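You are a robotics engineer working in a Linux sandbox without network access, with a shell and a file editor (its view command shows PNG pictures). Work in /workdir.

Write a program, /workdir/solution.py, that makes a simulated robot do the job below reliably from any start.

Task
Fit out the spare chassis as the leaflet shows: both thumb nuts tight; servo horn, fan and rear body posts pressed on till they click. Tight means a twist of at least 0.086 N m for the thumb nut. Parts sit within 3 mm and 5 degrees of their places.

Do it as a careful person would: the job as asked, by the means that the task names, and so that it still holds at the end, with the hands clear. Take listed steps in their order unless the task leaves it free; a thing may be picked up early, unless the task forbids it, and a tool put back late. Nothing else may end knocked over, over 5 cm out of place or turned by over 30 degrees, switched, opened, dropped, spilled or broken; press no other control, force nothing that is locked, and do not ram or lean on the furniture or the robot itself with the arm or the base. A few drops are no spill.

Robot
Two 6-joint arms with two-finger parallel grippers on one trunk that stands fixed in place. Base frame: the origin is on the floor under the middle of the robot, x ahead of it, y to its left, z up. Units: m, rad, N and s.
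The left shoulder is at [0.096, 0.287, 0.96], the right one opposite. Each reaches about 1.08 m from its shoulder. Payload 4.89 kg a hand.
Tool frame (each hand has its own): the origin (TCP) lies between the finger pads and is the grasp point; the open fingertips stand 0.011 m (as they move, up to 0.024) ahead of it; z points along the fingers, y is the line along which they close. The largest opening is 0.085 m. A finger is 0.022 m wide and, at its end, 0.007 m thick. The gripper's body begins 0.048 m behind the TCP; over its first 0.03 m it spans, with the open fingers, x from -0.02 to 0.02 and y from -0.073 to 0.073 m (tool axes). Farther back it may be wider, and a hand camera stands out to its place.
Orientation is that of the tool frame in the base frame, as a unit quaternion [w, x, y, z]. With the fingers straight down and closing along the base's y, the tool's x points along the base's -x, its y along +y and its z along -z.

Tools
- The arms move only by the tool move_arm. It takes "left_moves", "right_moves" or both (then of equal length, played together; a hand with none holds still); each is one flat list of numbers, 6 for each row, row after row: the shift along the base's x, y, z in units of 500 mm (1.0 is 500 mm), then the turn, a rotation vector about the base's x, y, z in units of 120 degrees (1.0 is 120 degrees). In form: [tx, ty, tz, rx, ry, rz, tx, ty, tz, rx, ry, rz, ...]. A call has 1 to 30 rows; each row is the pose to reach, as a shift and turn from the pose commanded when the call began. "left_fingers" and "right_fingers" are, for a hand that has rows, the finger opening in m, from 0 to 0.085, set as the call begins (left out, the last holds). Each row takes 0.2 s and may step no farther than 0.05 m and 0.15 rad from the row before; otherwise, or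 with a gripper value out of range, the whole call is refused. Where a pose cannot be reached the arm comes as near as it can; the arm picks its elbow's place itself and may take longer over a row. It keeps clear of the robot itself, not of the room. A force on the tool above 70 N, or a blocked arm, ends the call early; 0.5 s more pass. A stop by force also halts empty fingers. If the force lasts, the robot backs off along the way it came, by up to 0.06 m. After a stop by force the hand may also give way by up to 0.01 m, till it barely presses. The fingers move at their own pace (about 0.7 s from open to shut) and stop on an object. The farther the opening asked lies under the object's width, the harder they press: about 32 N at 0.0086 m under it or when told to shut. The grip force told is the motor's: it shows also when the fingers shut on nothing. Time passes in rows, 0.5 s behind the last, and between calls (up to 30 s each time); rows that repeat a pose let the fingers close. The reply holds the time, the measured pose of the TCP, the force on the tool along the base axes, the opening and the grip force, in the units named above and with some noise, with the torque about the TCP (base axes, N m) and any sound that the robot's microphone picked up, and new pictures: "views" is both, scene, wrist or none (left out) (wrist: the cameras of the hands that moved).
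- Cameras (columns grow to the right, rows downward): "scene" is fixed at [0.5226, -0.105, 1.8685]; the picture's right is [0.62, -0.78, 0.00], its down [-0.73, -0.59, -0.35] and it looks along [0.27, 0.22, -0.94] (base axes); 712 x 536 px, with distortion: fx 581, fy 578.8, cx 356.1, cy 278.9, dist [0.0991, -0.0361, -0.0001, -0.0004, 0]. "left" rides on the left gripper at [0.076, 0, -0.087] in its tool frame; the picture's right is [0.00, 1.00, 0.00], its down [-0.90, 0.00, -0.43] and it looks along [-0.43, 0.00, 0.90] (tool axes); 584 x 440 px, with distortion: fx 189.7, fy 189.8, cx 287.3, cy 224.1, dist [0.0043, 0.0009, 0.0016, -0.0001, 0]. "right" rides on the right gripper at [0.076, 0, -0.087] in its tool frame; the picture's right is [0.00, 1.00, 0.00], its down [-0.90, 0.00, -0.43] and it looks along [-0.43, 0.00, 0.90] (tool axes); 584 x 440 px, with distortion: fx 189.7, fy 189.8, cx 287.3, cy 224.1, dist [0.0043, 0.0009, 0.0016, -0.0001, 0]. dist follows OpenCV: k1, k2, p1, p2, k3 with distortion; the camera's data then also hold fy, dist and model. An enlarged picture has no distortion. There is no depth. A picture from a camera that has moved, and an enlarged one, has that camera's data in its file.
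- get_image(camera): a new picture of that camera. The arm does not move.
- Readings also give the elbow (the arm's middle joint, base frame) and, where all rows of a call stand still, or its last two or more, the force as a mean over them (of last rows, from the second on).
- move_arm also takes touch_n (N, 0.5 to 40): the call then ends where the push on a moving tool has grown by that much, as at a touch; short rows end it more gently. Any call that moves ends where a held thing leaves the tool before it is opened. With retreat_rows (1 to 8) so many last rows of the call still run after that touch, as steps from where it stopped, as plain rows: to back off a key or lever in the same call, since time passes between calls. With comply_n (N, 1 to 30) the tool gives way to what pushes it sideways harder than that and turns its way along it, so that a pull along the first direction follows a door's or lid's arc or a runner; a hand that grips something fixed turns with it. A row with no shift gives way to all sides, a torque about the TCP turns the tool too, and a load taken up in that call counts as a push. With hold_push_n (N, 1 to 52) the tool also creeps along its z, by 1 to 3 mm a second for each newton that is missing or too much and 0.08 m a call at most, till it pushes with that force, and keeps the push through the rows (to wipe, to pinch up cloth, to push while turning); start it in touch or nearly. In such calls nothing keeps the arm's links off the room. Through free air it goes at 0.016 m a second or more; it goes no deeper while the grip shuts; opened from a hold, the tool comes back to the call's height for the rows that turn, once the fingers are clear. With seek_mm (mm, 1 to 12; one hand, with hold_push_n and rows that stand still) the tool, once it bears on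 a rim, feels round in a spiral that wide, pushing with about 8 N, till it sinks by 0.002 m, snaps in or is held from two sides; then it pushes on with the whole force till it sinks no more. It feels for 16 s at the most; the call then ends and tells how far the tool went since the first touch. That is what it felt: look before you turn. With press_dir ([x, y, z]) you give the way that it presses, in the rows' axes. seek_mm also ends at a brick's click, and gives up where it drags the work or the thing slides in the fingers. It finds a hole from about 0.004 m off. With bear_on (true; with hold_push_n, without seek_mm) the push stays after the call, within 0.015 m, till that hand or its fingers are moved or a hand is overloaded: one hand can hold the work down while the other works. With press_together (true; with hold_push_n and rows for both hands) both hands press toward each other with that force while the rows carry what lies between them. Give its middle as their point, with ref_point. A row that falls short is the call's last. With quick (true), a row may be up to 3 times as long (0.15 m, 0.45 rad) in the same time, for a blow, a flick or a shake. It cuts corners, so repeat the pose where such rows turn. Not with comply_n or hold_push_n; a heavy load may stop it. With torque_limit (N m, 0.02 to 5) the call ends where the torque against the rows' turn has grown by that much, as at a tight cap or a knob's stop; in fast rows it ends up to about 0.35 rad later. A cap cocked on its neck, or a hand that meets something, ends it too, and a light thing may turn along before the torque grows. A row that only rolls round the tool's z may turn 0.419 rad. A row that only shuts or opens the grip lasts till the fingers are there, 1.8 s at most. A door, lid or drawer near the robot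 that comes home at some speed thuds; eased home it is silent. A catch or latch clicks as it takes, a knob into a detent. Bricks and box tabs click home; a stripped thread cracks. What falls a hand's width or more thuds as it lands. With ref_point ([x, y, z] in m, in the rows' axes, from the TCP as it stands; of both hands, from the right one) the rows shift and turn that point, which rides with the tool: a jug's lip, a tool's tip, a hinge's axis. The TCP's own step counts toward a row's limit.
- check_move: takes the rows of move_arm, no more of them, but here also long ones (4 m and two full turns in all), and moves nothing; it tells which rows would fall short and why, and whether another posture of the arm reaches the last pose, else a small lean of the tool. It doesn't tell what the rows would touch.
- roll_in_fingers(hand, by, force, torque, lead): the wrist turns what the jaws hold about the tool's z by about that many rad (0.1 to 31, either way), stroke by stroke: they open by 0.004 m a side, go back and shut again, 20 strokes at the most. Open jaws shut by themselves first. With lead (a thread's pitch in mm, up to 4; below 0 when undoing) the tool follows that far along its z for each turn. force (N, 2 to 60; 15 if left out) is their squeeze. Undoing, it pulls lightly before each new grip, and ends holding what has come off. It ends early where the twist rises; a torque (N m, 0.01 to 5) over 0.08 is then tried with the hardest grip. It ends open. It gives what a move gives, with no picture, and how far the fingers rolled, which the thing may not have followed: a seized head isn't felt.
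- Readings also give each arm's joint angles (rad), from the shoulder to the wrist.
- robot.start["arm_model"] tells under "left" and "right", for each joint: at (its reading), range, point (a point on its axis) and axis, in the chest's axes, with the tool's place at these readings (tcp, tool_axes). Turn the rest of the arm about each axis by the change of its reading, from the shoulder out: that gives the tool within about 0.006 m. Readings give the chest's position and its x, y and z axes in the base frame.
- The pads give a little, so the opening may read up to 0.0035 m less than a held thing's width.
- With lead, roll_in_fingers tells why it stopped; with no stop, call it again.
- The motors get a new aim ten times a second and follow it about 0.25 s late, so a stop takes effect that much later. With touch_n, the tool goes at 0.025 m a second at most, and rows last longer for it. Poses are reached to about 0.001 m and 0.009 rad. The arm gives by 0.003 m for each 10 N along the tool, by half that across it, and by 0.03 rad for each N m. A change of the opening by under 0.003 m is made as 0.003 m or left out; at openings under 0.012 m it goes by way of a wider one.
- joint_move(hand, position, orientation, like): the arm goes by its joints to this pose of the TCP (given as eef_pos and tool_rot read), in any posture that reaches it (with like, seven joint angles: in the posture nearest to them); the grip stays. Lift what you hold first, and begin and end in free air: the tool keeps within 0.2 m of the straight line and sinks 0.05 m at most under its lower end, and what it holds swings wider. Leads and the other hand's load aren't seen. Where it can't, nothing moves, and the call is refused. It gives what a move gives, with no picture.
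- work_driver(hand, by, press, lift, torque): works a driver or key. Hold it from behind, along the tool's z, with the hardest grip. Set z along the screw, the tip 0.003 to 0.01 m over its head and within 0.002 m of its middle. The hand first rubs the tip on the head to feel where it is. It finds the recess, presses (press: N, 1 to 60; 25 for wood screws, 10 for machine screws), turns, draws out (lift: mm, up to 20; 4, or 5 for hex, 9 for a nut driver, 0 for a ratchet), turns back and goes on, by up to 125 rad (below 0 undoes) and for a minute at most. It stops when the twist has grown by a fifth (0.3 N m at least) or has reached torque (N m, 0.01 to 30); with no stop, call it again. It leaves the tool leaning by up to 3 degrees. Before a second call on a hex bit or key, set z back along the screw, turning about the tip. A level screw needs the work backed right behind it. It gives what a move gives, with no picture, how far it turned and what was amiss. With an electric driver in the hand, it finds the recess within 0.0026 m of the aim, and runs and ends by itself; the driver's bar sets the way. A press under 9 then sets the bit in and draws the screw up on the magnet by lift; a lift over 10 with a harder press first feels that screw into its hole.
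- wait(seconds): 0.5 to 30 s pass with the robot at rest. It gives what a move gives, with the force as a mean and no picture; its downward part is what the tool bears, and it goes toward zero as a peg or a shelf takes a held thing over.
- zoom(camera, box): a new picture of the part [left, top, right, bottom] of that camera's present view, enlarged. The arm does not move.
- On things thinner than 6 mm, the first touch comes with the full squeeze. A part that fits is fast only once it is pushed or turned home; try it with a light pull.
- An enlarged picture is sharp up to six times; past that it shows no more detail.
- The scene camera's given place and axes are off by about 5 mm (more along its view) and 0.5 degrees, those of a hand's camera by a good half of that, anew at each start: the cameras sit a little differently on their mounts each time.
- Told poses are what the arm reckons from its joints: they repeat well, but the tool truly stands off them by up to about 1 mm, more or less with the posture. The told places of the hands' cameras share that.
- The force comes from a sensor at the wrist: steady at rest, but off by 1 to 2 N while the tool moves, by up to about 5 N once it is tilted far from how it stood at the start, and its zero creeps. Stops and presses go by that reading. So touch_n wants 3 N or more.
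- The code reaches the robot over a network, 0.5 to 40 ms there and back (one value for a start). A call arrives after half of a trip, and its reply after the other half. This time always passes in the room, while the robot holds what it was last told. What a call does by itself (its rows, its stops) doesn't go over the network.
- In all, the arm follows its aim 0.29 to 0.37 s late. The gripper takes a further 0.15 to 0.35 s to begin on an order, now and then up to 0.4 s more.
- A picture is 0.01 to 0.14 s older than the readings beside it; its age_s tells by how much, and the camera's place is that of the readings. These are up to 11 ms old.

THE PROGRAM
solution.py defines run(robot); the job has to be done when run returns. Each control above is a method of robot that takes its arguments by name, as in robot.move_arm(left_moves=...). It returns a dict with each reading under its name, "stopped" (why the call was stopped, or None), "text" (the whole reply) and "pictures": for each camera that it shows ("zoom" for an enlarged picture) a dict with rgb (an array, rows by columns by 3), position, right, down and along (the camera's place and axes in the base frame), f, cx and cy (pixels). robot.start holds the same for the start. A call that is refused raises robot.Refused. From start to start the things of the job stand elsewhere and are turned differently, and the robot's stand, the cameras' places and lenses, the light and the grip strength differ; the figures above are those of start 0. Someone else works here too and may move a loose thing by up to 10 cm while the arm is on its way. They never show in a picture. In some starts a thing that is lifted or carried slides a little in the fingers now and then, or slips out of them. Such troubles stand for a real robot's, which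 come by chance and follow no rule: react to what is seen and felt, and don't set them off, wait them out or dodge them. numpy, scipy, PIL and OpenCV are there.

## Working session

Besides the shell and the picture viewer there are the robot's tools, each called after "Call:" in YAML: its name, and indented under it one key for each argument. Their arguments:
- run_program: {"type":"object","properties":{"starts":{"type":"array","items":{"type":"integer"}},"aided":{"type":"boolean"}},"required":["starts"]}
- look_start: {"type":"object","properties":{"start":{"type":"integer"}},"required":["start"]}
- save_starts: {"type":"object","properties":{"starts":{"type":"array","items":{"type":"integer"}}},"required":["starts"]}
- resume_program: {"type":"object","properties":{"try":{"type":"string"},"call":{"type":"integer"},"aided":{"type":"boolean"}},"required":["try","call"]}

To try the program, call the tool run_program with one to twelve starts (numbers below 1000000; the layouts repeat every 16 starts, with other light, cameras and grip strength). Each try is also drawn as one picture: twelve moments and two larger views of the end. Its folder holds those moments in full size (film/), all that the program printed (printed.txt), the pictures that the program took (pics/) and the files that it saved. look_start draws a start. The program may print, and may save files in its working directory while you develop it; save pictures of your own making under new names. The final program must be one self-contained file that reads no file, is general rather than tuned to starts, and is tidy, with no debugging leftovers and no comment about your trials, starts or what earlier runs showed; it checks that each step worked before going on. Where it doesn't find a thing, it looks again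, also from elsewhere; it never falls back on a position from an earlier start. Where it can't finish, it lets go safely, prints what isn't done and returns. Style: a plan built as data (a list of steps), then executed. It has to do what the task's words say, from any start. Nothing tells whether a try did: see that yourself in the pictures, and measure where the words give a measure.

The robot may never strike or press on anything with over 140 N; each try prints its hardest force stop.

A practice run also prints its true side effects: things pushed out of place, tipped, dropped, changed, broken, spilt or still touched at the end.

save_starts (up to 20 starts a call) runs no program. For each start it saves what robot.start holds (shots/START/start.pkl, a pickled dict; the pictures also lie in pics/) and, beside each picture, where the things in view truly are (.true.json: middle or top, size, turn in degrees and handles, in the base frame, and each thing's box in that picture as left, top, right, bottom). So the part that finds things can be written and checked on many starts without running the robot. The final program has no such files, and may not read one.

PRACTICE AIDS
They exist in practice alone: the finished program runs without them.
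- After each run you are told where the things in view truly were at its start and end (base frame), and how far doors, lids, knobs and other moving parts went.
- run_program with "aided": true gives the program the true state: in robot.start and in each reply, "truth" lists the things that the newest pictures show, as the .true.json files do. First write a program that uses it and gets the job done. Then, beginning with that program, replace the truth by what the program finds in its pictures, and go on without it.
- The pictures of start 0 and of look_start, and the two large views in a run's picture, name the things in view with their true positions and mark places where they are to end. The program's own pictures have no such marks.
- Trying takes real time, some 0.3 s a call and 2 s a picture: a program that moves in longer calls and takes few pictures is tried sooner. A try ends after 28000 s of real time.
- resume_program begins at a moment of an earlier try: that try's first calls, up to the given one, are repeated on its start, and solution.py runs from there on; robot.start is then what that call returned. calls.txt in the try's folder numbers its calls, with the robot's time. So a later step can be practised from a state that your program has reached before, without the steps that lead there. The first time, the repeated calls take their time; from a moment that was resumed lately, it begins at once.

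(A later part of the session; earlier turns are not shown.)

```bash
cd /workdir && sed -n 1840,2099p solution.py
```

```text
        clear = max(CARRY_HEIGHT - bench.place_of(step)[2, 3], height + (35 if step.base is not CHASSIS else 8) * MM)
        self.carry(arm, part, raised(bench.place_of(step) @ turned, clear))
        while len(views) < 4:
            part.pose = arm.pose @ part.held
            views.append(arm.look(np.r_[part.box(0.004), round_about(bench.place_of(step)[:3, 3], 0.06)]))
            if not (self.still_held(arm, part) and self.follow_held(views[-1], part)):
                raise Trouble(f"the {part.kind.name} is not in the fingers as it was")
            self.follow_chassis(views[-1])
            if step.base is not CHASSIS:
                self.refit(bench.base_of(step), views, 2 * MM)
            hand = bench.place_of(step) @ turned @ inverse(part.held)
            if not arm.reaches(hand) or bench.relief(part).crowding(raised(hand, (step.proud + 1.5) * MM), arm.width) == np.inf:
                raise Trouble(f"the fingers have no room as they now hold the {part.kind.name}")
            arm.travel(raised(hand, height))
            if np.less(difference(views[-1].hand, raised(hand, height)), (0.004, 0.03)).all():
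                return
        raise Trouble(f"the {part.kind.name} could not be lined up")

    def height_left(self, arm, part, step):
        return (arm.pose @ part.held)[2, 3] - self.bench.place_of(step)[2, 3]

    def peck(self, arm, part, bottom, is_in):
        """Touches down at spots round the present one, never dragging the part, until it is in."""
        start = raised(arm.pose, 3 * MM)
        for spot in PECKS:
            if self.still_held(arm, part) and not is_in():
                arm.lose_aim()
                arm.move(raised(arm.aim, 3 * MM), shifted(start, spot))
                arm.lower(bottom)

    def seat(self, arm, part, step, feel):
        """Lowers a part into its place, feeling round for the way in if asked to; tells whether it went in."""
        def is_in():
            return arm.clicked or self.height_left(arm, part, step) < (step.proud + 2) * MM

        def on_rim():
            return not is_in() and self.height_left(arm, part, step) > (step.entry - 1.2) * MM

        arm.clicked = False
        bottom = arm.pose[2, 3] - self.height_left(arm, part, step) + (step.proud if step.fastening == "slide" else -2) * MM
        arm.lower(bottom)
        if feel and on_rim() and part.kind is HORN:
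            self.peck(arm, part, bottom, lambda: not on_rim())
        elif feel and not is_in() and self.height_left(arm, part, step) > (step.entry - 2) * MM:
            arm.press(8, seek_mm=3)
        if step.fastening == "click":
            for push in PUSHES:
                if push <= part.kind.friction and not arm.clicked and self.still_held(arm, part):
                    arm.press(push)
            if not arm.clicked:
                self.shows_in_hand(arm, part)
        elif not is_in():
            arm.lower(bottom, 9)
        return is_in() or (step.fastening == "slide" and self.height_left(arm, part, step) < (step.entry - 8) * MM)

    def press_home(self, arm, part, step, height):
        """Presses with the fingertips on a part that stands this high in its place, until it is down or clicks."""
        opening, clicks = max(0.0, self.grip_width - 13 * MM), step.fastening == "click"
        top = apply(self.bench.place_of(step), UP * part.kind.size[Z])
        hand = make_pose(top + UP * fingertip(opening), swing(arm.aim[:3, Z], -UP) @ arm.aim[:3, :3])
        self.go(arm, raised(hand, height + 0.014), opening)
        arm.lower(hand[2, 3] - 7 * MM, 4 if clicks else 10)
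        for push in PUSHES[1:]:
            if clicks and not arm.clicked:
                arm.press(push)
        arm.travel(raised(arm.aim, 0.03), opening=opening + 0.01 + 0.02 * clicks)
        if clicks and not arm.clicked:
            if part.kind.two_faced:
                part.pose = part.kind.overturned(part.pose)
            raise Trouble(f"the {part.kind.name} does not click")

    def put_in_place(self, part, route, step):
        arm = route.arm
        turned = make_pose(rotation=self.bench.place_of(step)[:3, :3].T @ route.target[:3, :3])
        for feel in (False, True, False, True):
            self.line_up(arm, part, step, turned)
            if self.seat(arm, part, step, feel):
                break
            if not self.lift(arm, (step.entry + 12) * MM - self.height_left(arm, part, step)):
                break
        else:
            raise Trouble(f"the {part.kind.name} does not go into its place")
        height = max(0.0, self.height_left(arm, part, step))
        self.let_go(arm, part, route.release)
        if step.fastening == "click" and not arm.clicked:
            self.confirm(part, step, height, 0.7)
            self.press_home(arm, part, step, height)
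        elif step.fastening == "slide" and (step.proud + 3) * MM < height < (step.entry - 8) * MM:
            self.press_home(arm, part, step, height)

    def sits(self, part, step, height=0.0, leeway=1.0):
        """Whether a part, as last seen, is this far above its place."""
        gap = part.kind.gap(part.pose, raised(self.bench.place_of(step), height))
        return np.less(gap, (3 * MM * leeway, 5 * DEG * leeway)).all()

    def confirm(self, part, step, height=0.0, leeway=1.0):
        """Checks in pictures that a part that was let go sits this far above its place."""
        bench = self.bench
        part.pose = levelled(part.pose, bench.place_of(step)[2, 3] + height)
        view = self.active.look(np.r_[part.box(0.004), round_about(part.middle, 0.05)])
        if not self.refit(bench.chassis, [view], 3 * MM):
            self.find_chassis()
        starts = [part.pose, part.kind.twin_of(raised(bench.place_of(step), height), part.pose)]
        if part.kind is HORN:
            starts = [twisted(HORN, Evidence(view, bench.known(part)), start) for start in starts]
        part.pose, share = max((fit_edges([self.sight(view, part)], start, (1.5, 1.5, 0.3, 0.3, 0.3, 3), 1.5 * MM)
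                                for start in starts), key=lambda fit: fit[1])
        if not (share > 0.6 and self.sits(part, step, height, 0.8 * leeway)):
            if not (self.inspect(part, False) > FAIR_MERIT and self.sits(part, step, height, leeway)):
                self.chassis_lost = True
                raise Trouble(f"the {part.kind.name} does not sit in its place")

    def mount(self, part, step):
        """Fetches a part, by way of the mat where one grasp will not do, and puts it in its place."""
        for _ in range(6):
            self.find(part)
            if step.fastening in ("rest", "slide") and self.sits(part, step, leeway=0.8):
                return
            route, final = self.bench.route(list(self.arms.values()), part, step)
            part.failed_grasps.append(route.family)
            self.pick(part, route)
            if self.is_fast(route.arm, part, step):
                self.let_go(route.arm, part, route.opening)
                part.pose = self.bench.place_of(step)
                return
            if not (self.lift(route.arm, 0.015) and self.still_held(route.arm, part)):
                if route.arm.squeezing or part.kind.squash:
                    self.touch_down(route.arm, part, route.opening)
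                raise Trouble(f"the {part.kind.name} did not come up as it was gripped")
            if final:
                self.put_in_place(part, route, step)
                self.confirm(part, step, step.proud * MM * (step.fastening == "screw"), 1 + (step.fastening == "click"))
                return
            self.set_down(route.arm, part, route.target, route.release)
            part.failed_grasps.pop()
        raise Trouble(f"the {part.kind.name} could not be brought upright")

    # ------------------------------------------------------------------------ screwing

    def stroke_start(self, step, half_turn):
        return self.bench.place_of(step) @ make_pose(UP * (3.5 * MM + fingertip(NUT.size[1])), half_turn @ DOWN)

    def reach_for_nut(self, step):
        """Puts the open fingers round a nut on its stud; gives the arm and which way round its hand is."""
        def awkwardness(choice):
            arm, start = choice[0], self.stroke_start(step, choice[1])
            stretch, roll, _ = arm.posture(np.array([raised(start, 0.04), start @ make_pose(rotation=spin(STROKE))]))
            return abs(roll).max() + 100 * max(0.0, stretch.max() - 0.79) + 2 * (arm is not self.active)

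        arm, half_turn = min(((arm, half_turn) for arm in self.arms.values() for half_turn in TWO_WAY), key=awkwardness)
        self.go(arm, raised(self.stroke_start(step, half_turn), 0.035), NUT_LOOSE + 4 * MM)
        self.follow_chassis(arm.look(round_about(self.bench.place_of(step)[:3, 3], 0.05)))
        start = self.stroke_start(step, half_turn)
        arm.travel(raised(start, 0.02))
        if arm.move(start, stride=5 * MM, touch_n=4) and arm.pose[2, 3] > start[2, 3] + 2 * MM:
            raise Trouble("the fingers met something on the way to the nut")
        return arm, half_turn

    def firm_stroke(self, arm, idle):
        """Turns on in small steps with the full grip until the nut is tight; gives the greatest steady twist felt."""
        twists, steady = [0.0, 0.0], 0.0
        while len(twists) < 17 and steady < TIGHT:
            arm.roll(STROKE / 15, NUT_FIRM)
            twists.append(arm.twist - idle)
            steady = max(steady, np.mean(twists[-3:]))
        return steady

    def tighten(self, nut, step):
        """Runs a nut down its stud stroke by stroke, then makes it tight."""
        arm, half_turn = self.reach_for_nut(step)
        start, idle_twists, snug, twist = arm.aim, [], False, 0.0
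        for stroke in range(1, MOST_STROKES + 1):
            idle_force = arm.force
            idle_twists.append(arm.twist)
            idle = np.mean(idle_twists[-15:])
            if snug:
                before, twist = twist, self.firm_stroke(arm, idle)
                tight, snug = twist >= TIGHT or min(before, twist) > TIGHT_ENOUGH, twist > SNUG
            else:
                stopped = arm.roll(STROKE, NUT_LIGHT, torque_limit=0.09)
                tight, snug = False, bool(stopped) or arm.twist - idle > 1.3 * SNUG
            gripped = abs(arm.width - NUT.size[1]) < 2 * MM
            if tight or not gripped or stroke == MOST_STROKES:
                break
            start = shifted(start, (arm.force - idle_force) * [1, 1, 0] * 0.07 * MM)
            arm.roll(turn_vector(inverse(arm.aim) @ start)[2], NUT_LOOSE, (start - arm.aim)[:3, 3])
            if stroke % 12 == 0:
                self.follow_chassis(arm.look(round_about(self.bench.place_of(step)[:3, 3], 0.05)))
                start = self.stroke_start(step, half_turn)
        arm.set_fingers(NUT_LOOSE)
        arm.travel(raised(arm.aim, 0.035), stride=0.015)
        if gripped and not (tight or snug):
            nut.step, nut.pose = None, NUT.overturned(nut.pose)
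            raise Trouble("the nut does not take the thread this way up")
        nut.step = None
        self.confirm(nut, step)
        nut.step = step
        if not (tight and gripped):
            raise Trouble("the nut is not tight yet")

    # ------------------------------------------------------------------------ steps

    def recover(self, part):
        """Backs out of a move that went wrong, and puts down what is still in the hand."""
        arm = self.active
        if part.held is None:
            if arm and arm.width < WIDE_OPEN - 8 * MM:
                arm.set_fingers(arm.width + 4 * MM)
        elif arm.squeezing or (part.kind.squash and self.shows_in_hand(arm, part)):
            self.go(arm, raised(self.bench.place_aside(arm, part), 0.08) @ inverse(part.held), load=part)
            self.touch_down(arm, part, max(arm.width, self.grip_width) + part.kind.squash + 10 * MM)
        else:
            arm.set_fingers(arm.width + 10 * MM)
            part.pose, part.held = arm.pose @ part.held, None
            part.pose = raised(part.pose, self.bench.relief(part).ground(part.middle) - part.box(0)[:, 2].min())
            del part.failed_grasps[-1:]

    def carry_out(self, step):
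        """Does one step of the plan, trying again where something goes wrong."""
        loose = [thing for thing in self.bench.things if thing.kind is step.kind and not thing.step]
        part = min(loose, key=lambda thing: thing.pose is None)
        for attempt in range(ATTEMPTS):
            try:
                if attempt:
                    self.recover(part)
                if self.chassis_lost:
                    self.find_chassis()
                if not part.step:
                    self.mount(part, step)
                    part.step = step
                if step.fastening == "screw":
                    self.tighten(part, step)
                return
            except Trouble as trouble:
                print(f"At the {step.name}: {trouble}.")
        raise Trouble(f"the {step.name} could not be fitted")

    def finish(self):
        """Leaves the hands empty and clear."""
        for _ in range(3):
            try:
                for part in self.bench.things:
                    if part.held is not None:
                        self.recover(part)
                return self.park()
            except Trouble as trouble:
                print(f"Clearing the hands: {trouble}.")


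def run(robot):
    job, steps = Job(robot), list(PLAN)
    try:
        job.survey()
        while steps:
            job.carry_out(steps[0])
            steps.pop(0)
    except Exception as trouble:
        print(f"Stopped: {trouble}.")
    job.finish()
    print("Not done: " + ", ".join(step.name for step in steps) + "." if steps else "The chassis is fitted out.")
```

Call:
run_program:
  starts: [81,82,83,84,85,86,87,88,89,90,91,92]

```text
start 81: the program ran to its end; ended at 1263 s after 805 calls; force stops 0; side effects: none; picture: runs/033_start81/film.png
truly, at the start (base frame, m): spare chassis middle [0.736, 0.267, 0.776], turned 104.0 degrees; saddle pack middle [0.949, 0.092, 0.751], turned 32.0 degrees; saddle pack middle [0.797, -0.157, 0.751], turned -15.0 degrees; battery strap middle [0.662, -0.054, 0.749], turned 44.0 degrees; steering servo middle [0.676, 0.579, 0.76], turned -140.0 degrees; radio receiver middle [0.958, 0.484, 0.748], turned -137.0 degrees; speed control middle [0.914, 0.327, 0.75], turned 127.0 degrees; foam bumper middle [0.856, 0.633, 0.751], turned -79.0 degrees; bumper plate middle [0.971, 0.541, 0.746], turned -172.0 degrees; thumb nut middle [0.756, -0.001, 0.751], turned -88.0 degrees; body post middle [0.842, -0.02, 0.779], turned -90.0 degrees; thumb nut middle [0.806, -0.001, 0.751], turned -72.0 degrees; body post middle [0.886, -0.02, 0.779], turned -90.0 degrees; servo horn middle [0.745, 0.51, 0.761], turned -90.0 degrees; cooling fan middle [0.969, 0.219, 0.746], turned -171.0 degrees
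truly, at the end (base frame, m): spare chassis middle [0.735, 0.265, 0.776], turned 103.0 degrees; saddle pack middle [0.785, 0.257, 0.754], turned -77.0 degrees; saddle pack middle [0.769, 0.327, 0.754], turned -77.0 degrees; battery strap middle [0.777, 0.291, 0.771], turned -77.0 degrees; steering servo middle [0.703, 0.207, 0.763], turned 103.0 degrees; radio receiver middle [0.691, 0.256, 0.751], turned 103.0 degrees; speed control middle [0.681, 0.303, 0.753], turned 103.0 degrees; foam bumper middle [0.772, 0.107, 0.754], turned 103.0 degrees; bumper plate middle [0.772, 0.111, 0.771], turned -167.0 degrees; thumb nut middle [0.758, 0.37, 0.774], turned -14.0 degrees; body post middle [0.722, 0.441, 0.805], turned -46.0 degrees; thumb nut middle [0.795, 0.212, 0.774], turned 117.0 degrees; body post middle [0.669, 0.428, 0.805], turned -51.0 degrees; servo horn middle [0.714, 0.199, 0.785], turned 103.0 degrees; cooling fan middle [0.681, 0.303, 0.767], turned 103.0 degrees
At the battery strap: the fingers did not close on the battery strap.
The chassis is fitted out.

start 82: the program ran to its end; ended at 1237 s after 768 calls; force stops 0; side effects: none; picture: runs/033_start82/film.png
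truly, at the start (base frame, m): spare chassis middle [0.705, 0.163, 0.776], turned 90.0 degrees; saddle pack middle [0.766, -0.258, 0.751], turned 101.0 degrees; saddle pack middle [0.876, 0.071, 0.751], turned -90.0 degrees; battery strap middle [0.82, -0.081, 0.762], turned 0.0 degrees; steering servo middle [0.65, 0.502, 0.76], turned -133.0 degrees; radio receiver middle [0.948, -0.014, 0.748], turned 29.0 degrees; speed control middle [0.971, -0.081, 0.75], turned -8.0 degrees; foam bumper middle [0.86, 0.564, 0.751], turned -37.0 degrees; bumper plate middle [0.921, 0.347, 0.746], turned -66.0 degrees; thumb nut middle [0.767, -0.129, 0.751], turned -89.0 degrees; body post middle [0.842, -0.12, 0.779], turned -90.0 degrees; thumb nut middle [0.798, -0.12, 0.76], turned -90.0 degrees; body post middle [0.886, -0.12, 0.779], turned -90.0 degrees; servo horn middle [0.745, 0.41, 0.761], turned -90.0 degrees; cooling fan middle [0.974, -0.265, 0.746], turned -174.0 degrees
truly, at the end (base frame, m): spare chassis middle [0.703, 0.162, 0.776], turned 90.0 degrees; saddle pack middle [0.749, 0.215, 0.754], turned -90.0 degrees; saddle pack middle [0.75, 0.142, 0.754], turned -90.0 degrees; battery strap middle [0.75, 0.179, 0.771], turned 90.0 degrees; steering servo middle [0.658, 0.112, 0.763], turned 90.0 degrees; radio receiver middle [0.658, 0.163, 0.751], turned 90.0 degrees; speed control middle [0.658, 0.211, 0.753], turned 90.0 degrees; foam bumper middle [0.703, -0.001, 0.754], turned 90.0 degrees; bumper plate middle [0.704, 0.004, 0.771], turned 0.0 degrees; thumb nut middle [0.749, 0.259, 0.774], turned -135.0 degrees; body post middle [0.729, 0.336, 0.805], turned -59.0 degrees; thumb nut middle [0.75, 0.097, 0.774], turned 127.0 degrees; body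 post middle [0.675, 0.336, 0.805], turned -56.0 degrees; servo horn middle [0.667, 0.102, 0.785], turned 91.0 degrees; cooling fan middle [0.658, 0.211, 0.767], turned -90.0 degrees
At the servo horn: the servo horn does not sit in its place.
The chassis is fitted out.

start 83: the program ran to its end; ended at 1495 s after 897 calls; force stops 0; side effects: none; picture: runs/033_start83/film.png
truly, at the start (base frame, m): spare chassis middle [0.824, 0.277, 0.776], turned -91.0 degrees; saddle pack middle [0.658, -0.106, 0.751], turned 100.0 degrees; saddle pack middle [0.643, 0.031, 0.751], turned 168.0 degrees; battery strap middle [0.909, 0.055, 0.746], turned -179.0 degrees; steering servo middle [0.634, 0.523, 0.76], turned -124.0 degrees; radio receiver middle [0.966, 0.361, 0.748], turned 7.0 degrees; speed control middle [0.659, 0.158, 0.75], turned -149.0 degrees; foam bumper middle [1.014, 0.527, 0.751], turned -174.0 degrees; bumper plate middle [0.794, 0.682, 0.746], turned 132.0 degrees; thumb nut middle [0.754, -0.02, 0.76], turned -90.0 degrees; body post middle [0.842, -0.02, 0.779], turned -90.0 degrees; thumb nut middle [0.839, 0.011, 0.751], turned -87.0 degrees; body post middle [0.886, -0.02, 0.779], turned -90.0 degrees; servo horn middle [0.745, 0.51, 0.761], turned -90.0 degrees; cooling fan middle [0.984, -0.035, 0.746], turned 136.0 degrees
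truly, at the end (base frame, m): spare chassis middle [0.816, 0.277, 0.776], turned -92.0 degrees; saddle pack middle [0.768, 0.227, 0.754], turned 88.0 degrees; saddle pack middle [0.77, 0.298, 0.754], turned -92.0 degrees; battery strap middle [0.768, 0.263, 0.771], turned 88.0 degrees; steering servo middle [0.863, 0.326, 0.763], turned -92.0 degrees; radio receiver middle [0.861, 0.275, 0.751], turned 88.0 degrees; speed control middle [0.86, 0.227, 0.753], turned 88.0 degrees; foam bumper middle [0.821, 0.44, 0.754], turned -92.0 degrees; bumper plate middle [0.821, 0.436, 0.771], turned 178.0 degrees; thumb nut middle [0.767, 0.182, 0.774], turned -112.0 degrees; body post middle [0.784, 0.104, 0.805], turned -85.0 degrees; thumb nut middle [0.772, 0.344, 0.774], turned -165.0 degrees; body post middle [0.838, 0.103, 0.805], turned -87.0 degrees; servo horn middle [0.855, 0.336, 0.785], turned -91.0 degrees; cooling fan middle [0.86, 0.227, 0.767], turned 88.0 degrees
At the speed control: the speed control does not go into its place.
At the speed control: the speed control does not go into its place.
At the battery strap: the battery strap is no longer where it was.
The chassis is fitted out.

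start 84: the program ran to its end; ended at 1207 s after 736 calls; force stops 0; side effects: none; picture: runs/033_start84/film.png
truly, at the start (base frame, m): spare chassis middle [0.748, 0.054, 0.776], turned -96.0 degrees; saddle pack middle [0.627, -0.276, 0.751], turned -91.0 degrees; saddle pack middle [0.892, -0.293, 0.751], turned -136.0 degrees; battery strap middle [0.773, -0.361, 0.746], turned 87.0 degrees; steering servo middle [0.667, 0.344, 0.76], turned -14.0 degrees; radio receiver middle [0.946, 0.221, 0.748], turned 91.0 degrees; speed control middle [0.979, 0.344, 0.75], turned -45.0 degrees; foam bumper middle [0.941, 0.464, 0.751], turned -165.0 degrees; bumper plate middle [0.801, 0.357, 0.75], turned 82.0 degrees; thumb nut middle [0.765, -0.205, 0.751], turned -101.0 degrees; body post middle [0.842, -0.22, 0.779], turned -90.0 degrees; thumb nut middle [0.811, -0.206, 0.751], turned -98.0 degrees; body post middle [0.886, -0.22, 0.779], turned -90.0 degrees; servo horn middle [0.745, 0.31, 0.761], turned -90.0 degrees; cooling fan middle [0.967, 0.093, 0.746], turned -3.0 degrees
truly, at the end (base frame, m): spare chassis middle [0.747, 0.053, 0.776], turned -96.0 degrees; saddle pack middle [0.702, 0.078, 0.754], turned -96.0 degrees; saddle pack middle [0.695, 0.006, 0.754], turned -96.0 degrees; battery strap middle [0.698, 0.042, 0.771], turned -96.0 degrees; steering servo middle [0.797, 0.098, 0.763], turned -96.0 degrees; radio receiver middle [0.791, 0.048, 0.751], turned -96.0 degrees; speed control middle [0.787, 0.0, 0.753], turned -96.0 degrees; foam bumper middle [0.764, 0.215, 0.754], turned -96.0 degrees; bumper plate middle [0.764, 0.21, 0.771], turned -6.0 degrees; thumb nut middle [0.69, -0.038, 0.774],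 turned -89.0 degrees; body post middle [0.702, -0.117, 0.805], turned -86.0 degrees; thumb nut middle [0.707, 0.123, 0.774], turned 137.0 degrees; body post middle [0.755, -0.122, 0.805], turned -82.0 degrees; servo horn middle [0.789, 0.109, 0.785], turned -96.0 degrees; cooling fan middle [0.787, 0.0, 0.767], turned -6.0 degrees
The chassis is fitted out.

start 85: the program ran to its end; ended at 1246 s after 766 calls; force stops 0; side effects: none; picture: runs/033_start85/film.png
truly, at the start (base frame, m): spare chassis middle [0.788, 0.293, 0.776], turned -91.0 degrees; saddle pack middle [0.803, -0.118, 0.751], turned -135.0 degrees; saddle pack middle [0.788, -0.229, 0.751], turned -10.0 degrees; battery strap middle [0.842, 0.066, 0.746], turned -174.0 degrees; steering servo middle [0.783, 0.642, 0.76], turned -110.0 degrees; radio receiver middle [0.977, 0.48, 0.748], turned -144.0 degrees; speed control middle [1.002, -0.006, 0.75], turned 59.0 degrees; foam bumper middle [0.986, 0.594, 0.751], turned -141.0 degrees; bumper plate middle [0.959, 0.342, 0.746], turned -169.0 degrees; thumb nut middle [0.759, -0.005, 0.751], turned -87.0 degrees; body post middle [0.842, -0.02, 0.779], turned -90.0 degrees; thumb nut middle [0.811, 0.008, 0.751], turned -91.0 degrees; body post middle [0.886, -0.02, 0.779], turned -90.0 degrees; servo horn middle [0.745, 0.51, 0.761], turned -90.0 degrees; cooling fan middle [0.953, 0.197, 0.746], turned -177.0 degrees
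truly, at the end (base frame, m): spare chassis middle [0.786, 0.292, 0.776], turned -92.0 degrees; saddle pack middle [0.741, 0.313, 0.754], turned -92.0 degrees; saddle pack middle [0.739, 0.242, 0.754], turned 88.0 degrees; battery strap middle [0.739, 0.278, 0.771], turned -92.0 degrees; steering servo middle [0.833, 0.341, 0.763], turned -91.0 degrees; radio receiver middle [0.831, 0.291, 0.751], turned -92.0 degrees; speed control middle [0.83, 0.242, 0.753], turned 88.0 degrees; foam bumper middle [0.792, 0.455, 0.754], turned -92.0 degrees; bumper plate middle [0.792, 0.45, 0.771], turned 178.0 degrees; thumb nut middle [0.737, 0.197, 0.774], turned 137.0 degrees; body post middle [0.809, 0.118, 0.805], turned -88.0 degrees; thumb nut middle [0.742, 0.359, 0.774], turned -138.0 degrees; body post middle [0.755, 0.119, 0.805], turned -118.0 degrees; servo horn middle [0.824, 0.351, 0.785], turned -93.0 degrees; cooling fan middle [0.83, 0.242, 0.767], turned 178.0 degrees
The chassis is fitted out.

start 86: the program ran to its end; ended at 431 s after 272 calls; force stops 0; side effects: none; picture: runs/033_start86/film.png
truly, at the start (base frame, m): spare chassis middle [0.665, 0.255, 0.776], turned -81.0 degrees; saddle pack middle [0.891, -0.097, 0.751], turned 157.0 degrees; saddle pack middle [0.659, -0.052, 0.751], turned -43.0 degrees; battery strap middle [0.96, -0.196, 0.746], turned -154.0 degrees; steering servo middle [0.975, 0.479, 0.76], turned -141.0 degrees; radio receiver middle [0.855, 0.343, 0.748], turned 80.0 degrees; speed control middle [0.888, 0.283, 0.75], turned -118.0 degrees; foam bumper middle [0.939, 0.694, 0.751], turned -23.0 degrees; bumper plate middle [0.941, 0.395, 0.746], turned 159.0 degrees; thumb nut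 middle [0.754, -0.02, 0.76], turned -90.0 degrees; body post middle [0.842, -0.02, 0.779], turned -90.0 degrees; thumb nut middle [0.787, 0.012, 0.751], turned -92.0 degrees; body post middle [0.886, -0.02, 0.779], turned -90.0 degrees; servo horn middle [0.745, 0.51, 0.761], turned -90.0 degrees; cooling fan middle [1.024, -0.001, 0.746], turned -99.0 degrees
truly, at the end (base frame, m): spare chassis middle [0.665, 0.255, 0.776], turned -81.0 degrees; saddle pack middle [0.891, -0.097, 0.751], turned 157.0 degrees; saddle pack middle [0.659, -0.052, 0.751], turned -43.0 degrees; battery strap middle [0.96, -0.196, 0.746], turned -154.0 degrees; steering servo middle [0.703, 0.311, 0.763], turned -81.0 degrees; radio receiver middle [0.71, 0.261, 0.751], turned -81.0 degrees; speed control middle [0.718, 0.213, 0.753], turned 99.0 degrees; foam bumper middle [0.939, 0.694, 0.751], turned -23.0 degrees; bumper plate middle [0.941, 0.395, 0.746], turned 159.0 degrees; thumb nut middle [0.754, -0.02, 0.76], turned -90.0 degrees; body post middle [0.842, -0.02, 0.779], turned -90.0 degrees; thumb nut middle [0.787, 0.012, 0.751], turned -92.0 degrees; body post middle [0.886, -0.02, 0.779], turned -90.0 degrees; servo horn middle [0.692, 0.32, 0.785], turned -82.0 degrees; cooling fan middle [1.024, -0.001, 0.746], turned -99.0 degrees
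At the receiver: the left arm did not arrive (stopped in row 4 (left hand): the held thing left the tool; the commanded pose is now the measured one).
At the fan: there is no way to take the fan.
At the fan: there is no way to take the fan.
At the fan: there is no way to take the fan.
At the fan: there is no way to take the fan.
At the fan: there is no way to take the fan.
At the fan: there is no way to take the fan.
At the fan: there is no way to take the fan.
At the fan: there is no way to take the fan.
At the fan: there is no way to take the fan.
At the fan: there is no way to take the fan.
At the fan: there is no way to take the fan.
At the fan: there is no way to take the fan.
Stopped: the fan could not be fitted.
Not done: fan, front battery pack, rear battery pack, battery strap, front thumb nut, rear thumb nut, foam bumper, bumper plate, motor side body post, battery side body post.

start 87: the program ran to its end; ended at 1776 s after 1056 calls; force stops 0; side effects: none; picture: runs/033_start87/film.png
truly, at the start (base frame, m): spare chassis middle [0.746, 0.267, 0.776], turned 86.0 degrees; saddle pack middle [0.845, -0.214, 0.751], turned 88.0 degrees; saddle pack middle [0.923, -0.1, 0.751], turned -40.0 degrees; battery strap middle [0.717, -0.129, 0.746], turned -70.0 degrees; steering servo middle [0.643, 0.563, 0.76], turned -156.0 degrees; radio receiver middle [0.944, 0.315, 0.748], turned 178.0 degrees; speed control middle [0.9, 0.459, 0.75], turned -109.0 degrees; foam bumper middle [1.045, 0.511, 0.751], turned 132.0 degrees; bumper plate middle [0.795, 0.7, 0.746], turned -74.0 degrees; thumb nut middle [0.754, -0.02, 0.76], turned -90.0 degrees; body post middle [0.842, -0.02, 0.779], turned -90.0 degrees; thumb nut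 middle [0.806, 0.0, 0.751], turned -86.0 degrees; body post middle [0.886, -0.02, 0.779], turned -90.0 degrees; servo horn middle [0.745, 0.51, 0.761], turned -90.0 degrees; cooling fan middle [0.891, 0.137, 0.746], turned -110.0 degrees
truly, at the end (base frame, m): spare chassis middle [0.745, 0.266, 0.776], turned 85.0 degrees; saddle pack middle [0.795, 0.314, 0.754], turned -95.0 degrees; saddle pack middle [0.79, 0.243, 0.754], turned 85.0 degrees; battery strap middle [0.793, 0.278, 0.771], turned 85.0 degrees; steering servo middle [0.696, 0.22, 0.763], turned 85.0 degrees; radio receiver middle [0.7, 0.271, 0.751], turned -95.0 degrees; speed control middle [0.704, 0.319, 0.753], turned -95.0 degrees; foam bumper middle [0.731, 0.104, 0.754], turned 86.0 degrees; bumper plate middle [0.732, 0.109, 0.771], turned 175.0 degrees; thumb nut middle [0.799, 0.359, 0.774], turned -104.0 degrees; body post middle [0.785, 0.437, 0.805], turned -60.0 degrees; thumb nut middle [0.786, 0.197, 0.774], turned 94.0 degrees; body post middle [0.732, 0.442, 0.805], turned -58.0 degrees; servo horn middle [0.704, 0.21, 0.785], turned 86.0 degrees; cooling fan middle [0.704, 0.319, 0.767], turned -95.0 degrees
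At the rear battery pack: the battery pack is no longer where it was.
At the rear thumb nut: the nut does not take the thread this way up.
The chassis is fitted out.

start 88: the program ran to its end; ended at 1228 s after 752 calls; force stops 0; side effects: none; picture: runs/033_start88/film.png
truly, at the start (base frame, m): spare chassis middle [0.725, 0.067, 0.776], turned -94.0 degrees; saddle pack middle [0.742, -0.365, 0.751], turned 8.0 degrees; saddle pack middle [0.879, -0.045, 0.751], turned 108.0 degrees; battery strap middle [0.717, -0.177, 0.756], turned -177.0 degrees; steering servo middle [0.858, 0.415, 0.76], turned 144.0 degrees; radio receiver middle [1.005, 0.249, 0.748], turned 75.0 degrees; speed control middle [0.913, 0.098, 0.75], turned 145.0 degrees; foam bumper middle [0.782, 0.455, 0.751], turned -174.0 degrees; bumper plate middle [0.945, 0.488, 0.746], turned -84.0 degrees; thumb nut middle [0.754, -0.22, 0.76], turned -90.0 degrees; body post middle [0.842, -0.22, 0.779], turned -90.0 degrees; thumb nut middle [0.809, -0.216, 0.755], turned -86.0 degrees; body post middle [0.886, -0.22, 0.779], turned -90.0 degrees; servo horn middle [0.745, 0.31, 0.761], turned -90.0 degrees; cooling fan middle [0.902, -0.306, 0.746], turned 84.0 degrees
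truly, at the end (base frame, m): spare chassis middle [0.723, 0.066, 0.776], turned -94.0 degrees; saddle pack middle [0.673, 0.017, 0.754], turned 86.0 degrees; saddle pack middle [0.678, 0.089, 0.754], turned -94.0 degrees; battery strap middle [0.675, 0.053, 0.771], turned -94.0 degrees; steering servo middle [0.772, 0.113, 0.763], turned -94.0 degrees; radio receiver middle [0.768, 0.062, 0.751], turned -94.0 degrees; speed control middle [0.765, 0.014, 0.753], turned 86.0 degrees; foam bumper middle [0.735, 0.228, 0.754], turned -94.0 degrees; bumper plate middle [0.734, 0.224, 0.771], turned 176.0 degrees; thumb nut middle [0.681, 0.134, 0.774], turned -152.0 degrees; body post middle [0.738, -0.109, 0.805], turned -81.0 degrees; thumb nut middle [0.67, -0.028, 0.774], turned -95.0 degrees; body post middle [0.684, -0.106, 0.805], turned -90.0 degrees; servo horn middle [0.764, 0.123, 0.785], turned -94.0 degrees; cooling fan middle [0.765, 0.014, 0.767], turned 176.0 degrees
The chassis is fitted out.

start 89: the program ran to its end; ended at 1357 s after 815 calls; force stops 0; side effects: none; picture: runs/033_start89/film.png
truly, at the start (base frame, m): spare chassis middle [0.811, 0.178, 0.776], turned -92.0 degrees; saddle pack middle [0.82, -0.293, 0.751], turned -58.0 degrees; saddle pack middle [1.046, -0.15, 0.751], turned -47.0 degrees; battery strap middle [0.791, -0.04, 0.748], turned 167.0 degrees; steering servo middle [0.675, 0.503, 0.76], turned 62.0 degrees; radio receiver middle [0.968, 0.159, 0.748], turned -95.0 degrees; speed control middle [0.954, 0.261, 0.75], turned 154.0 degrees; foam bumper middle [0.971, 0.496, 0.751], turned -95.0 degrees; bumper plate middle [0.951, 0.368, 0.746], turned -108.0 degrees; thumb nut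 middle [0.754, -0.12, 0.76], turned -90.0 degrees; body post middle [0.842, -0.12, 0.779], turned -90.0 degrees; thumb nut middle [0.798, -0.12, 0.76], turned -90.0 degrees; body post middle [0.886, -0.12, 0.779], turned -90.0 degrees; servo horn middle [0.745, 0.41, 0.761], turned -90.0 degrees; cooling fan middle [0.961, 0.027, 0.746], turned 134.0 degrees
truly, at the end (base frame, m): spare chassis middle [0.81, 0.177, 0.776], turned -92.0 degrees; saddle pack middle [0.764, 0.198, 0.754], turned -92.0 degrees; saddle pack middle [0.762, 0.127, 0.754], turned -92.0 degrees; battery strap middle [0.762, 0.162, 0.771], turned 88.0 degrees; steering servo middle [0.857, 0.226, 0.763], turned -92.0 degrees; radio receiver middle [0.855, 0.175, 0.751], turned 88.0 degrees; speed control middle [0.854, 0.127, 0.753], turned 88.0 degrees; foam bumper middle [0.815, 0.34, 0.754], turned -91.0 degrees; bumper plate middle [0.814, 0.334, 0.771], turned 178.0 degrees; thumb nut middle [0.76, 0.081, 0.774], turned -161.0 degrees; body post middle [0.777, 0.004, 0.805], turned -68.0 degrees; thumb nut middle [0.765, 0.243, 0.774], turned 156.0 degrees; body post middle [0.831, 0.002, 0.805], turned -88.0 degrees; servo horn middle [0.848, 0.236, 0.785], turned -92.0 degrees; cooling fan middle [0.854, 0.127, 0.767], turned 89.0 degrees
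At the front battery pack: the chassis is not where it was.
The chassis is fitted out.

start 90: the program ran to its end; ended at 1158 s after 716 calls; force stops 0; side effects: none; picture: runs/033_start90/film.png
truly, at the start (base frame, m): spare chassis middle [0.713, 0.144, 0.776], turned -86.0 degrees; saddle pack middle [0.742, -0.235, 0.751], turned -8.0 degrees; saddle pack middle [0.963, -0.045, 0.751], turned 88.0 degrees; battery strap middle [0.874, 0.062, 0.746], turned 79.0 degrees; steering servo middle [0.923, 0.537, 0.76], turned 45.0 degrees; radio receiver middle [0.657, 0.369, 0.748], turned -65.0 degrees; speed control middle [0.91, 0.23, 0.75], turned 141.0 degrees; foam bumper middle [1.037, 0.463, 0.751], turned -91.0 degrees; bumper plate middle [0.791, 0.509, 0.746], turned -61.0 degrees; thumb nut middle [0.754, -0.17, 0.76], turned -90.0 degrees; body post middle [0.842, -0.17, 0.779], turned -90.0 degrees; thumb nut middle [0.8, -0.147, 0.751], turned -89.0 degrees; body post middle [0.886, -0.17, 0.779], turned -90.0 degrees; servo horn middle [0.745, 0.36, 0.761], turned -90.0 degrees; cooling fan middle [0.958, 0.141, 0.746], turned -4.0 degrees
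truly, at the end (base frame, m): spare chassis middle [0.713, 0.144, 0.776], turned -87.0 degrees; saddle pack middle [0.665, 0.161, 0.754], turned 93.0 degrees; saddle pack middle [0.669, 0.089, 0.754], turned 93.0 degrees; battery strap middle [0.666, 0.125, 0.771], turned 93.0 degrees; steering servo middle [0.754, 0.196, 0.763], turned -87.0 degrees; radio receiver middle [0.757, 0.146, 0.751], turned -87.0 degrees; speed control middle [0.761, 0.098, 0.753], turned 93.0 degrees; foam bumper middle [0.704, 0.306, 0.754], turned -87.0 degrees; bumper plate middle [0.703, 0.301, 0.771], turned 3.0 degrees; thumb nut middle [0.672, 0.044, 0.774], turned 13.0 degrees; body post middle [0.696, -0.031, 0.805], turned -78.0 degrees; thumb nut middle [0.663, 0.206, 0.774], turned 46.0 degrees; body post middle [0.75, -0.028, 0.805], turned -77.0 degrees; servo horn middle [0.745, 0.206, 0.785], turned -87.0 degrees; cooling fan middle [0.761, 0.098, 0.767], turned -87.0 degrees
At the rear battery pack: the battery pack is no longer where it was.
The chassis is fitted out.

start 91: the program ran to its end; ended at 1204 s after 726 calls; force stops 0; side effects: none; picture: runs/033_start91/film.png
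truly, at the start (base frame, m): spare chassis middle [0.75, 0.102, 0.776], turned -95.0 degrees; saddle pack middle [0.687, -0.278, 0.751], turned -140.0 degrees; saddle pack middle [0.853, -0.31, 0.751], turned -178.0 degrees; battery strap middle [0.82, -0.131, 0.762], turned 0.0 degrees; steering servo middle [0.676, 0.591, 0.76], turned -14.0 degrees; radio receiver middle [0.918, 0.507, 0.748], turned 18.0 degrees; speed control middle [0.978, -0.12, 0.75], turned -43.0 degrees; foam bumper middle [0.736, 0.435, 0.751], turned 97.0 degrees; bumper plate middle [0.982, 0.387, 0.746], turned 15.0 degrees; thumb nut middle [0.754, -0.17, 0.76], turned -90.0 degrees; body post middle [0.842, -0.17, 0.779], turned -90.0 degrees; thumb nut middle [0.798, -0.17, 0.76], turned -90.0 degrees; body post middle [0.886, -0.17, 0.779], turned -90.0 degrees; servo horn middle [0.745, 0.36, 0.761], turned -90.0 degrees; cooling fan middle [0.899, -0.02, 0.746], turned 177.0 degrees
truly, at the end (base frame, m): spare chassis middle [0.749, 0.102, 0.776], turned -95.0 degrees; saddle pack middle [0.698, 0.054, 0.754], turned -96.0 degrees; saddle pack middle [0.705, 0.125, 0.754], turned -95.0 degrees; battery strap middle [0.7, 0.09, 0.771], turned 85.0 degrees; steering servo middle [0.799, 0.147, 0.763], turned -95.0 degrees; radio receiver middle [0.794, 0.097, 0.751], turned -95.0 degrees; speed control middle [0.79, 0.049, 0.753], turned -95.0 degrees; foam bumper middle [0.764, 0.264, 0.754], turned -96.0 degrees; bumper plate middle [0.763, 0.259, 0.771], turned -5.0 degrees; thumb nut middle [0.694, 0.009, 0.774], turned -31.0 degrees; body post middle [0.76, -0.074, 0.805], turned -94.0 degrees; thumb nut middle [0.709, 0.171, 0.774], turned 152.0 degrees; body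 post middle [0.706, -0.069, 0.805], turned -77.0 degrees; servo horn middle [0.791, 0.158, 0.785], turned -95.0 degrees; cooling fan middle [0.79, 0.049, 0.767], turned -96.0 degrees
At the bumper plate: the left arm did not arrive (stopped in row 3 (left hand): the held thing left the tool; the commanded pose is now the measured one).
The chassis is fitted out.

start 92: the program ran to its end; ended at 1101 s after 670 calls; force stops 0; side effects: none; picture: runs/033_start92/film.png
truly, at the start (base frame, m): spare chassis middle [0.722, 0.028, 0.776], turned -72.0 degrees; saddle pack middle [0.663, -0.228, 0.751], turned -74.0 degrees; saddle pack middle [0.946, -0.416, 0.751], turned 37.0 degrees; battery strap middle [0.952, -0.095, 0.746], turned 77.0 degrees; steering servo middle [0.832, 0.382, 0.76], turned -172.0 degrees; radio receiver middle [0.974, 0.347, 0.748], turned -125.0 degrees; speed control middle [0.937, 0.218, 0.75], turned 146.0 degrees; foam bumper middle [0.935, 0.516, 0.751], turned 169.0 degrees; bumper plate middle [0.733, 0.444, 0.746], turned -94.0 degrees; thumb nut middle [0.749, -0.208, 0.751], turned -102.0 degrees; body post middle [0.842, -0.22, 0.779], turned -90.0 degrees; thumb nut middle [0.789, -0.202, 0.751], turned -88.0 degrees; body post middle [0.886, -0.22, 0.779], turned -90.0 degrees; servo horn middle [0.745, 0.31, 0.761], turned -90.0 degrees; cooling fan middle [0.846, -0.277, 0.746], turned 158.0 degrees
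truly, at the end (base frame, m): spare chassis middle [0.72, 0.026, 0.776], turned -72.0 degrees; saddle pack middle [0.67, 0.031, 0.754], turned 108.0 degrees; saddle pack middle [0.692, -0.037, 0.754], turned 108.0 degrees; battery strap middle [0.68, -0.003, 0.771], turned 108.0 degrees; steering servo middle [0.748, 0.088, 0.763], turned -72.0 degrees; radio receiver middle [0.764, 0.04, 0.751], turned 108.0 degrees; speed control middle [0.778, -0.005, 0.753], turned 108.0 degrees; foam bumper middle [0.669, 0.181, 0.754], turned -72.0 degrees; bumper plate middle [0.671, 0.176, 0.771], turned -162.0 degrees; thumb nut middle [0.706, -0.08, 0.774], turned -100.0 degrees; body post middle [0.749, -0.147, 0.805], turned -83.0 degrees; thumb nut middle [0.656, 0.074, 0.774], turned 166.0 degrees; body post middle [0.8, -0.131, 0.805], turned -73.0 degrees; servo horn middle [0.736, 0.095, 0.785], turned -72.0 degrees; cooling fan middle [0.778, -0.005, 0.767], turned 108.0 degrees
The chassis is fitted out.
```

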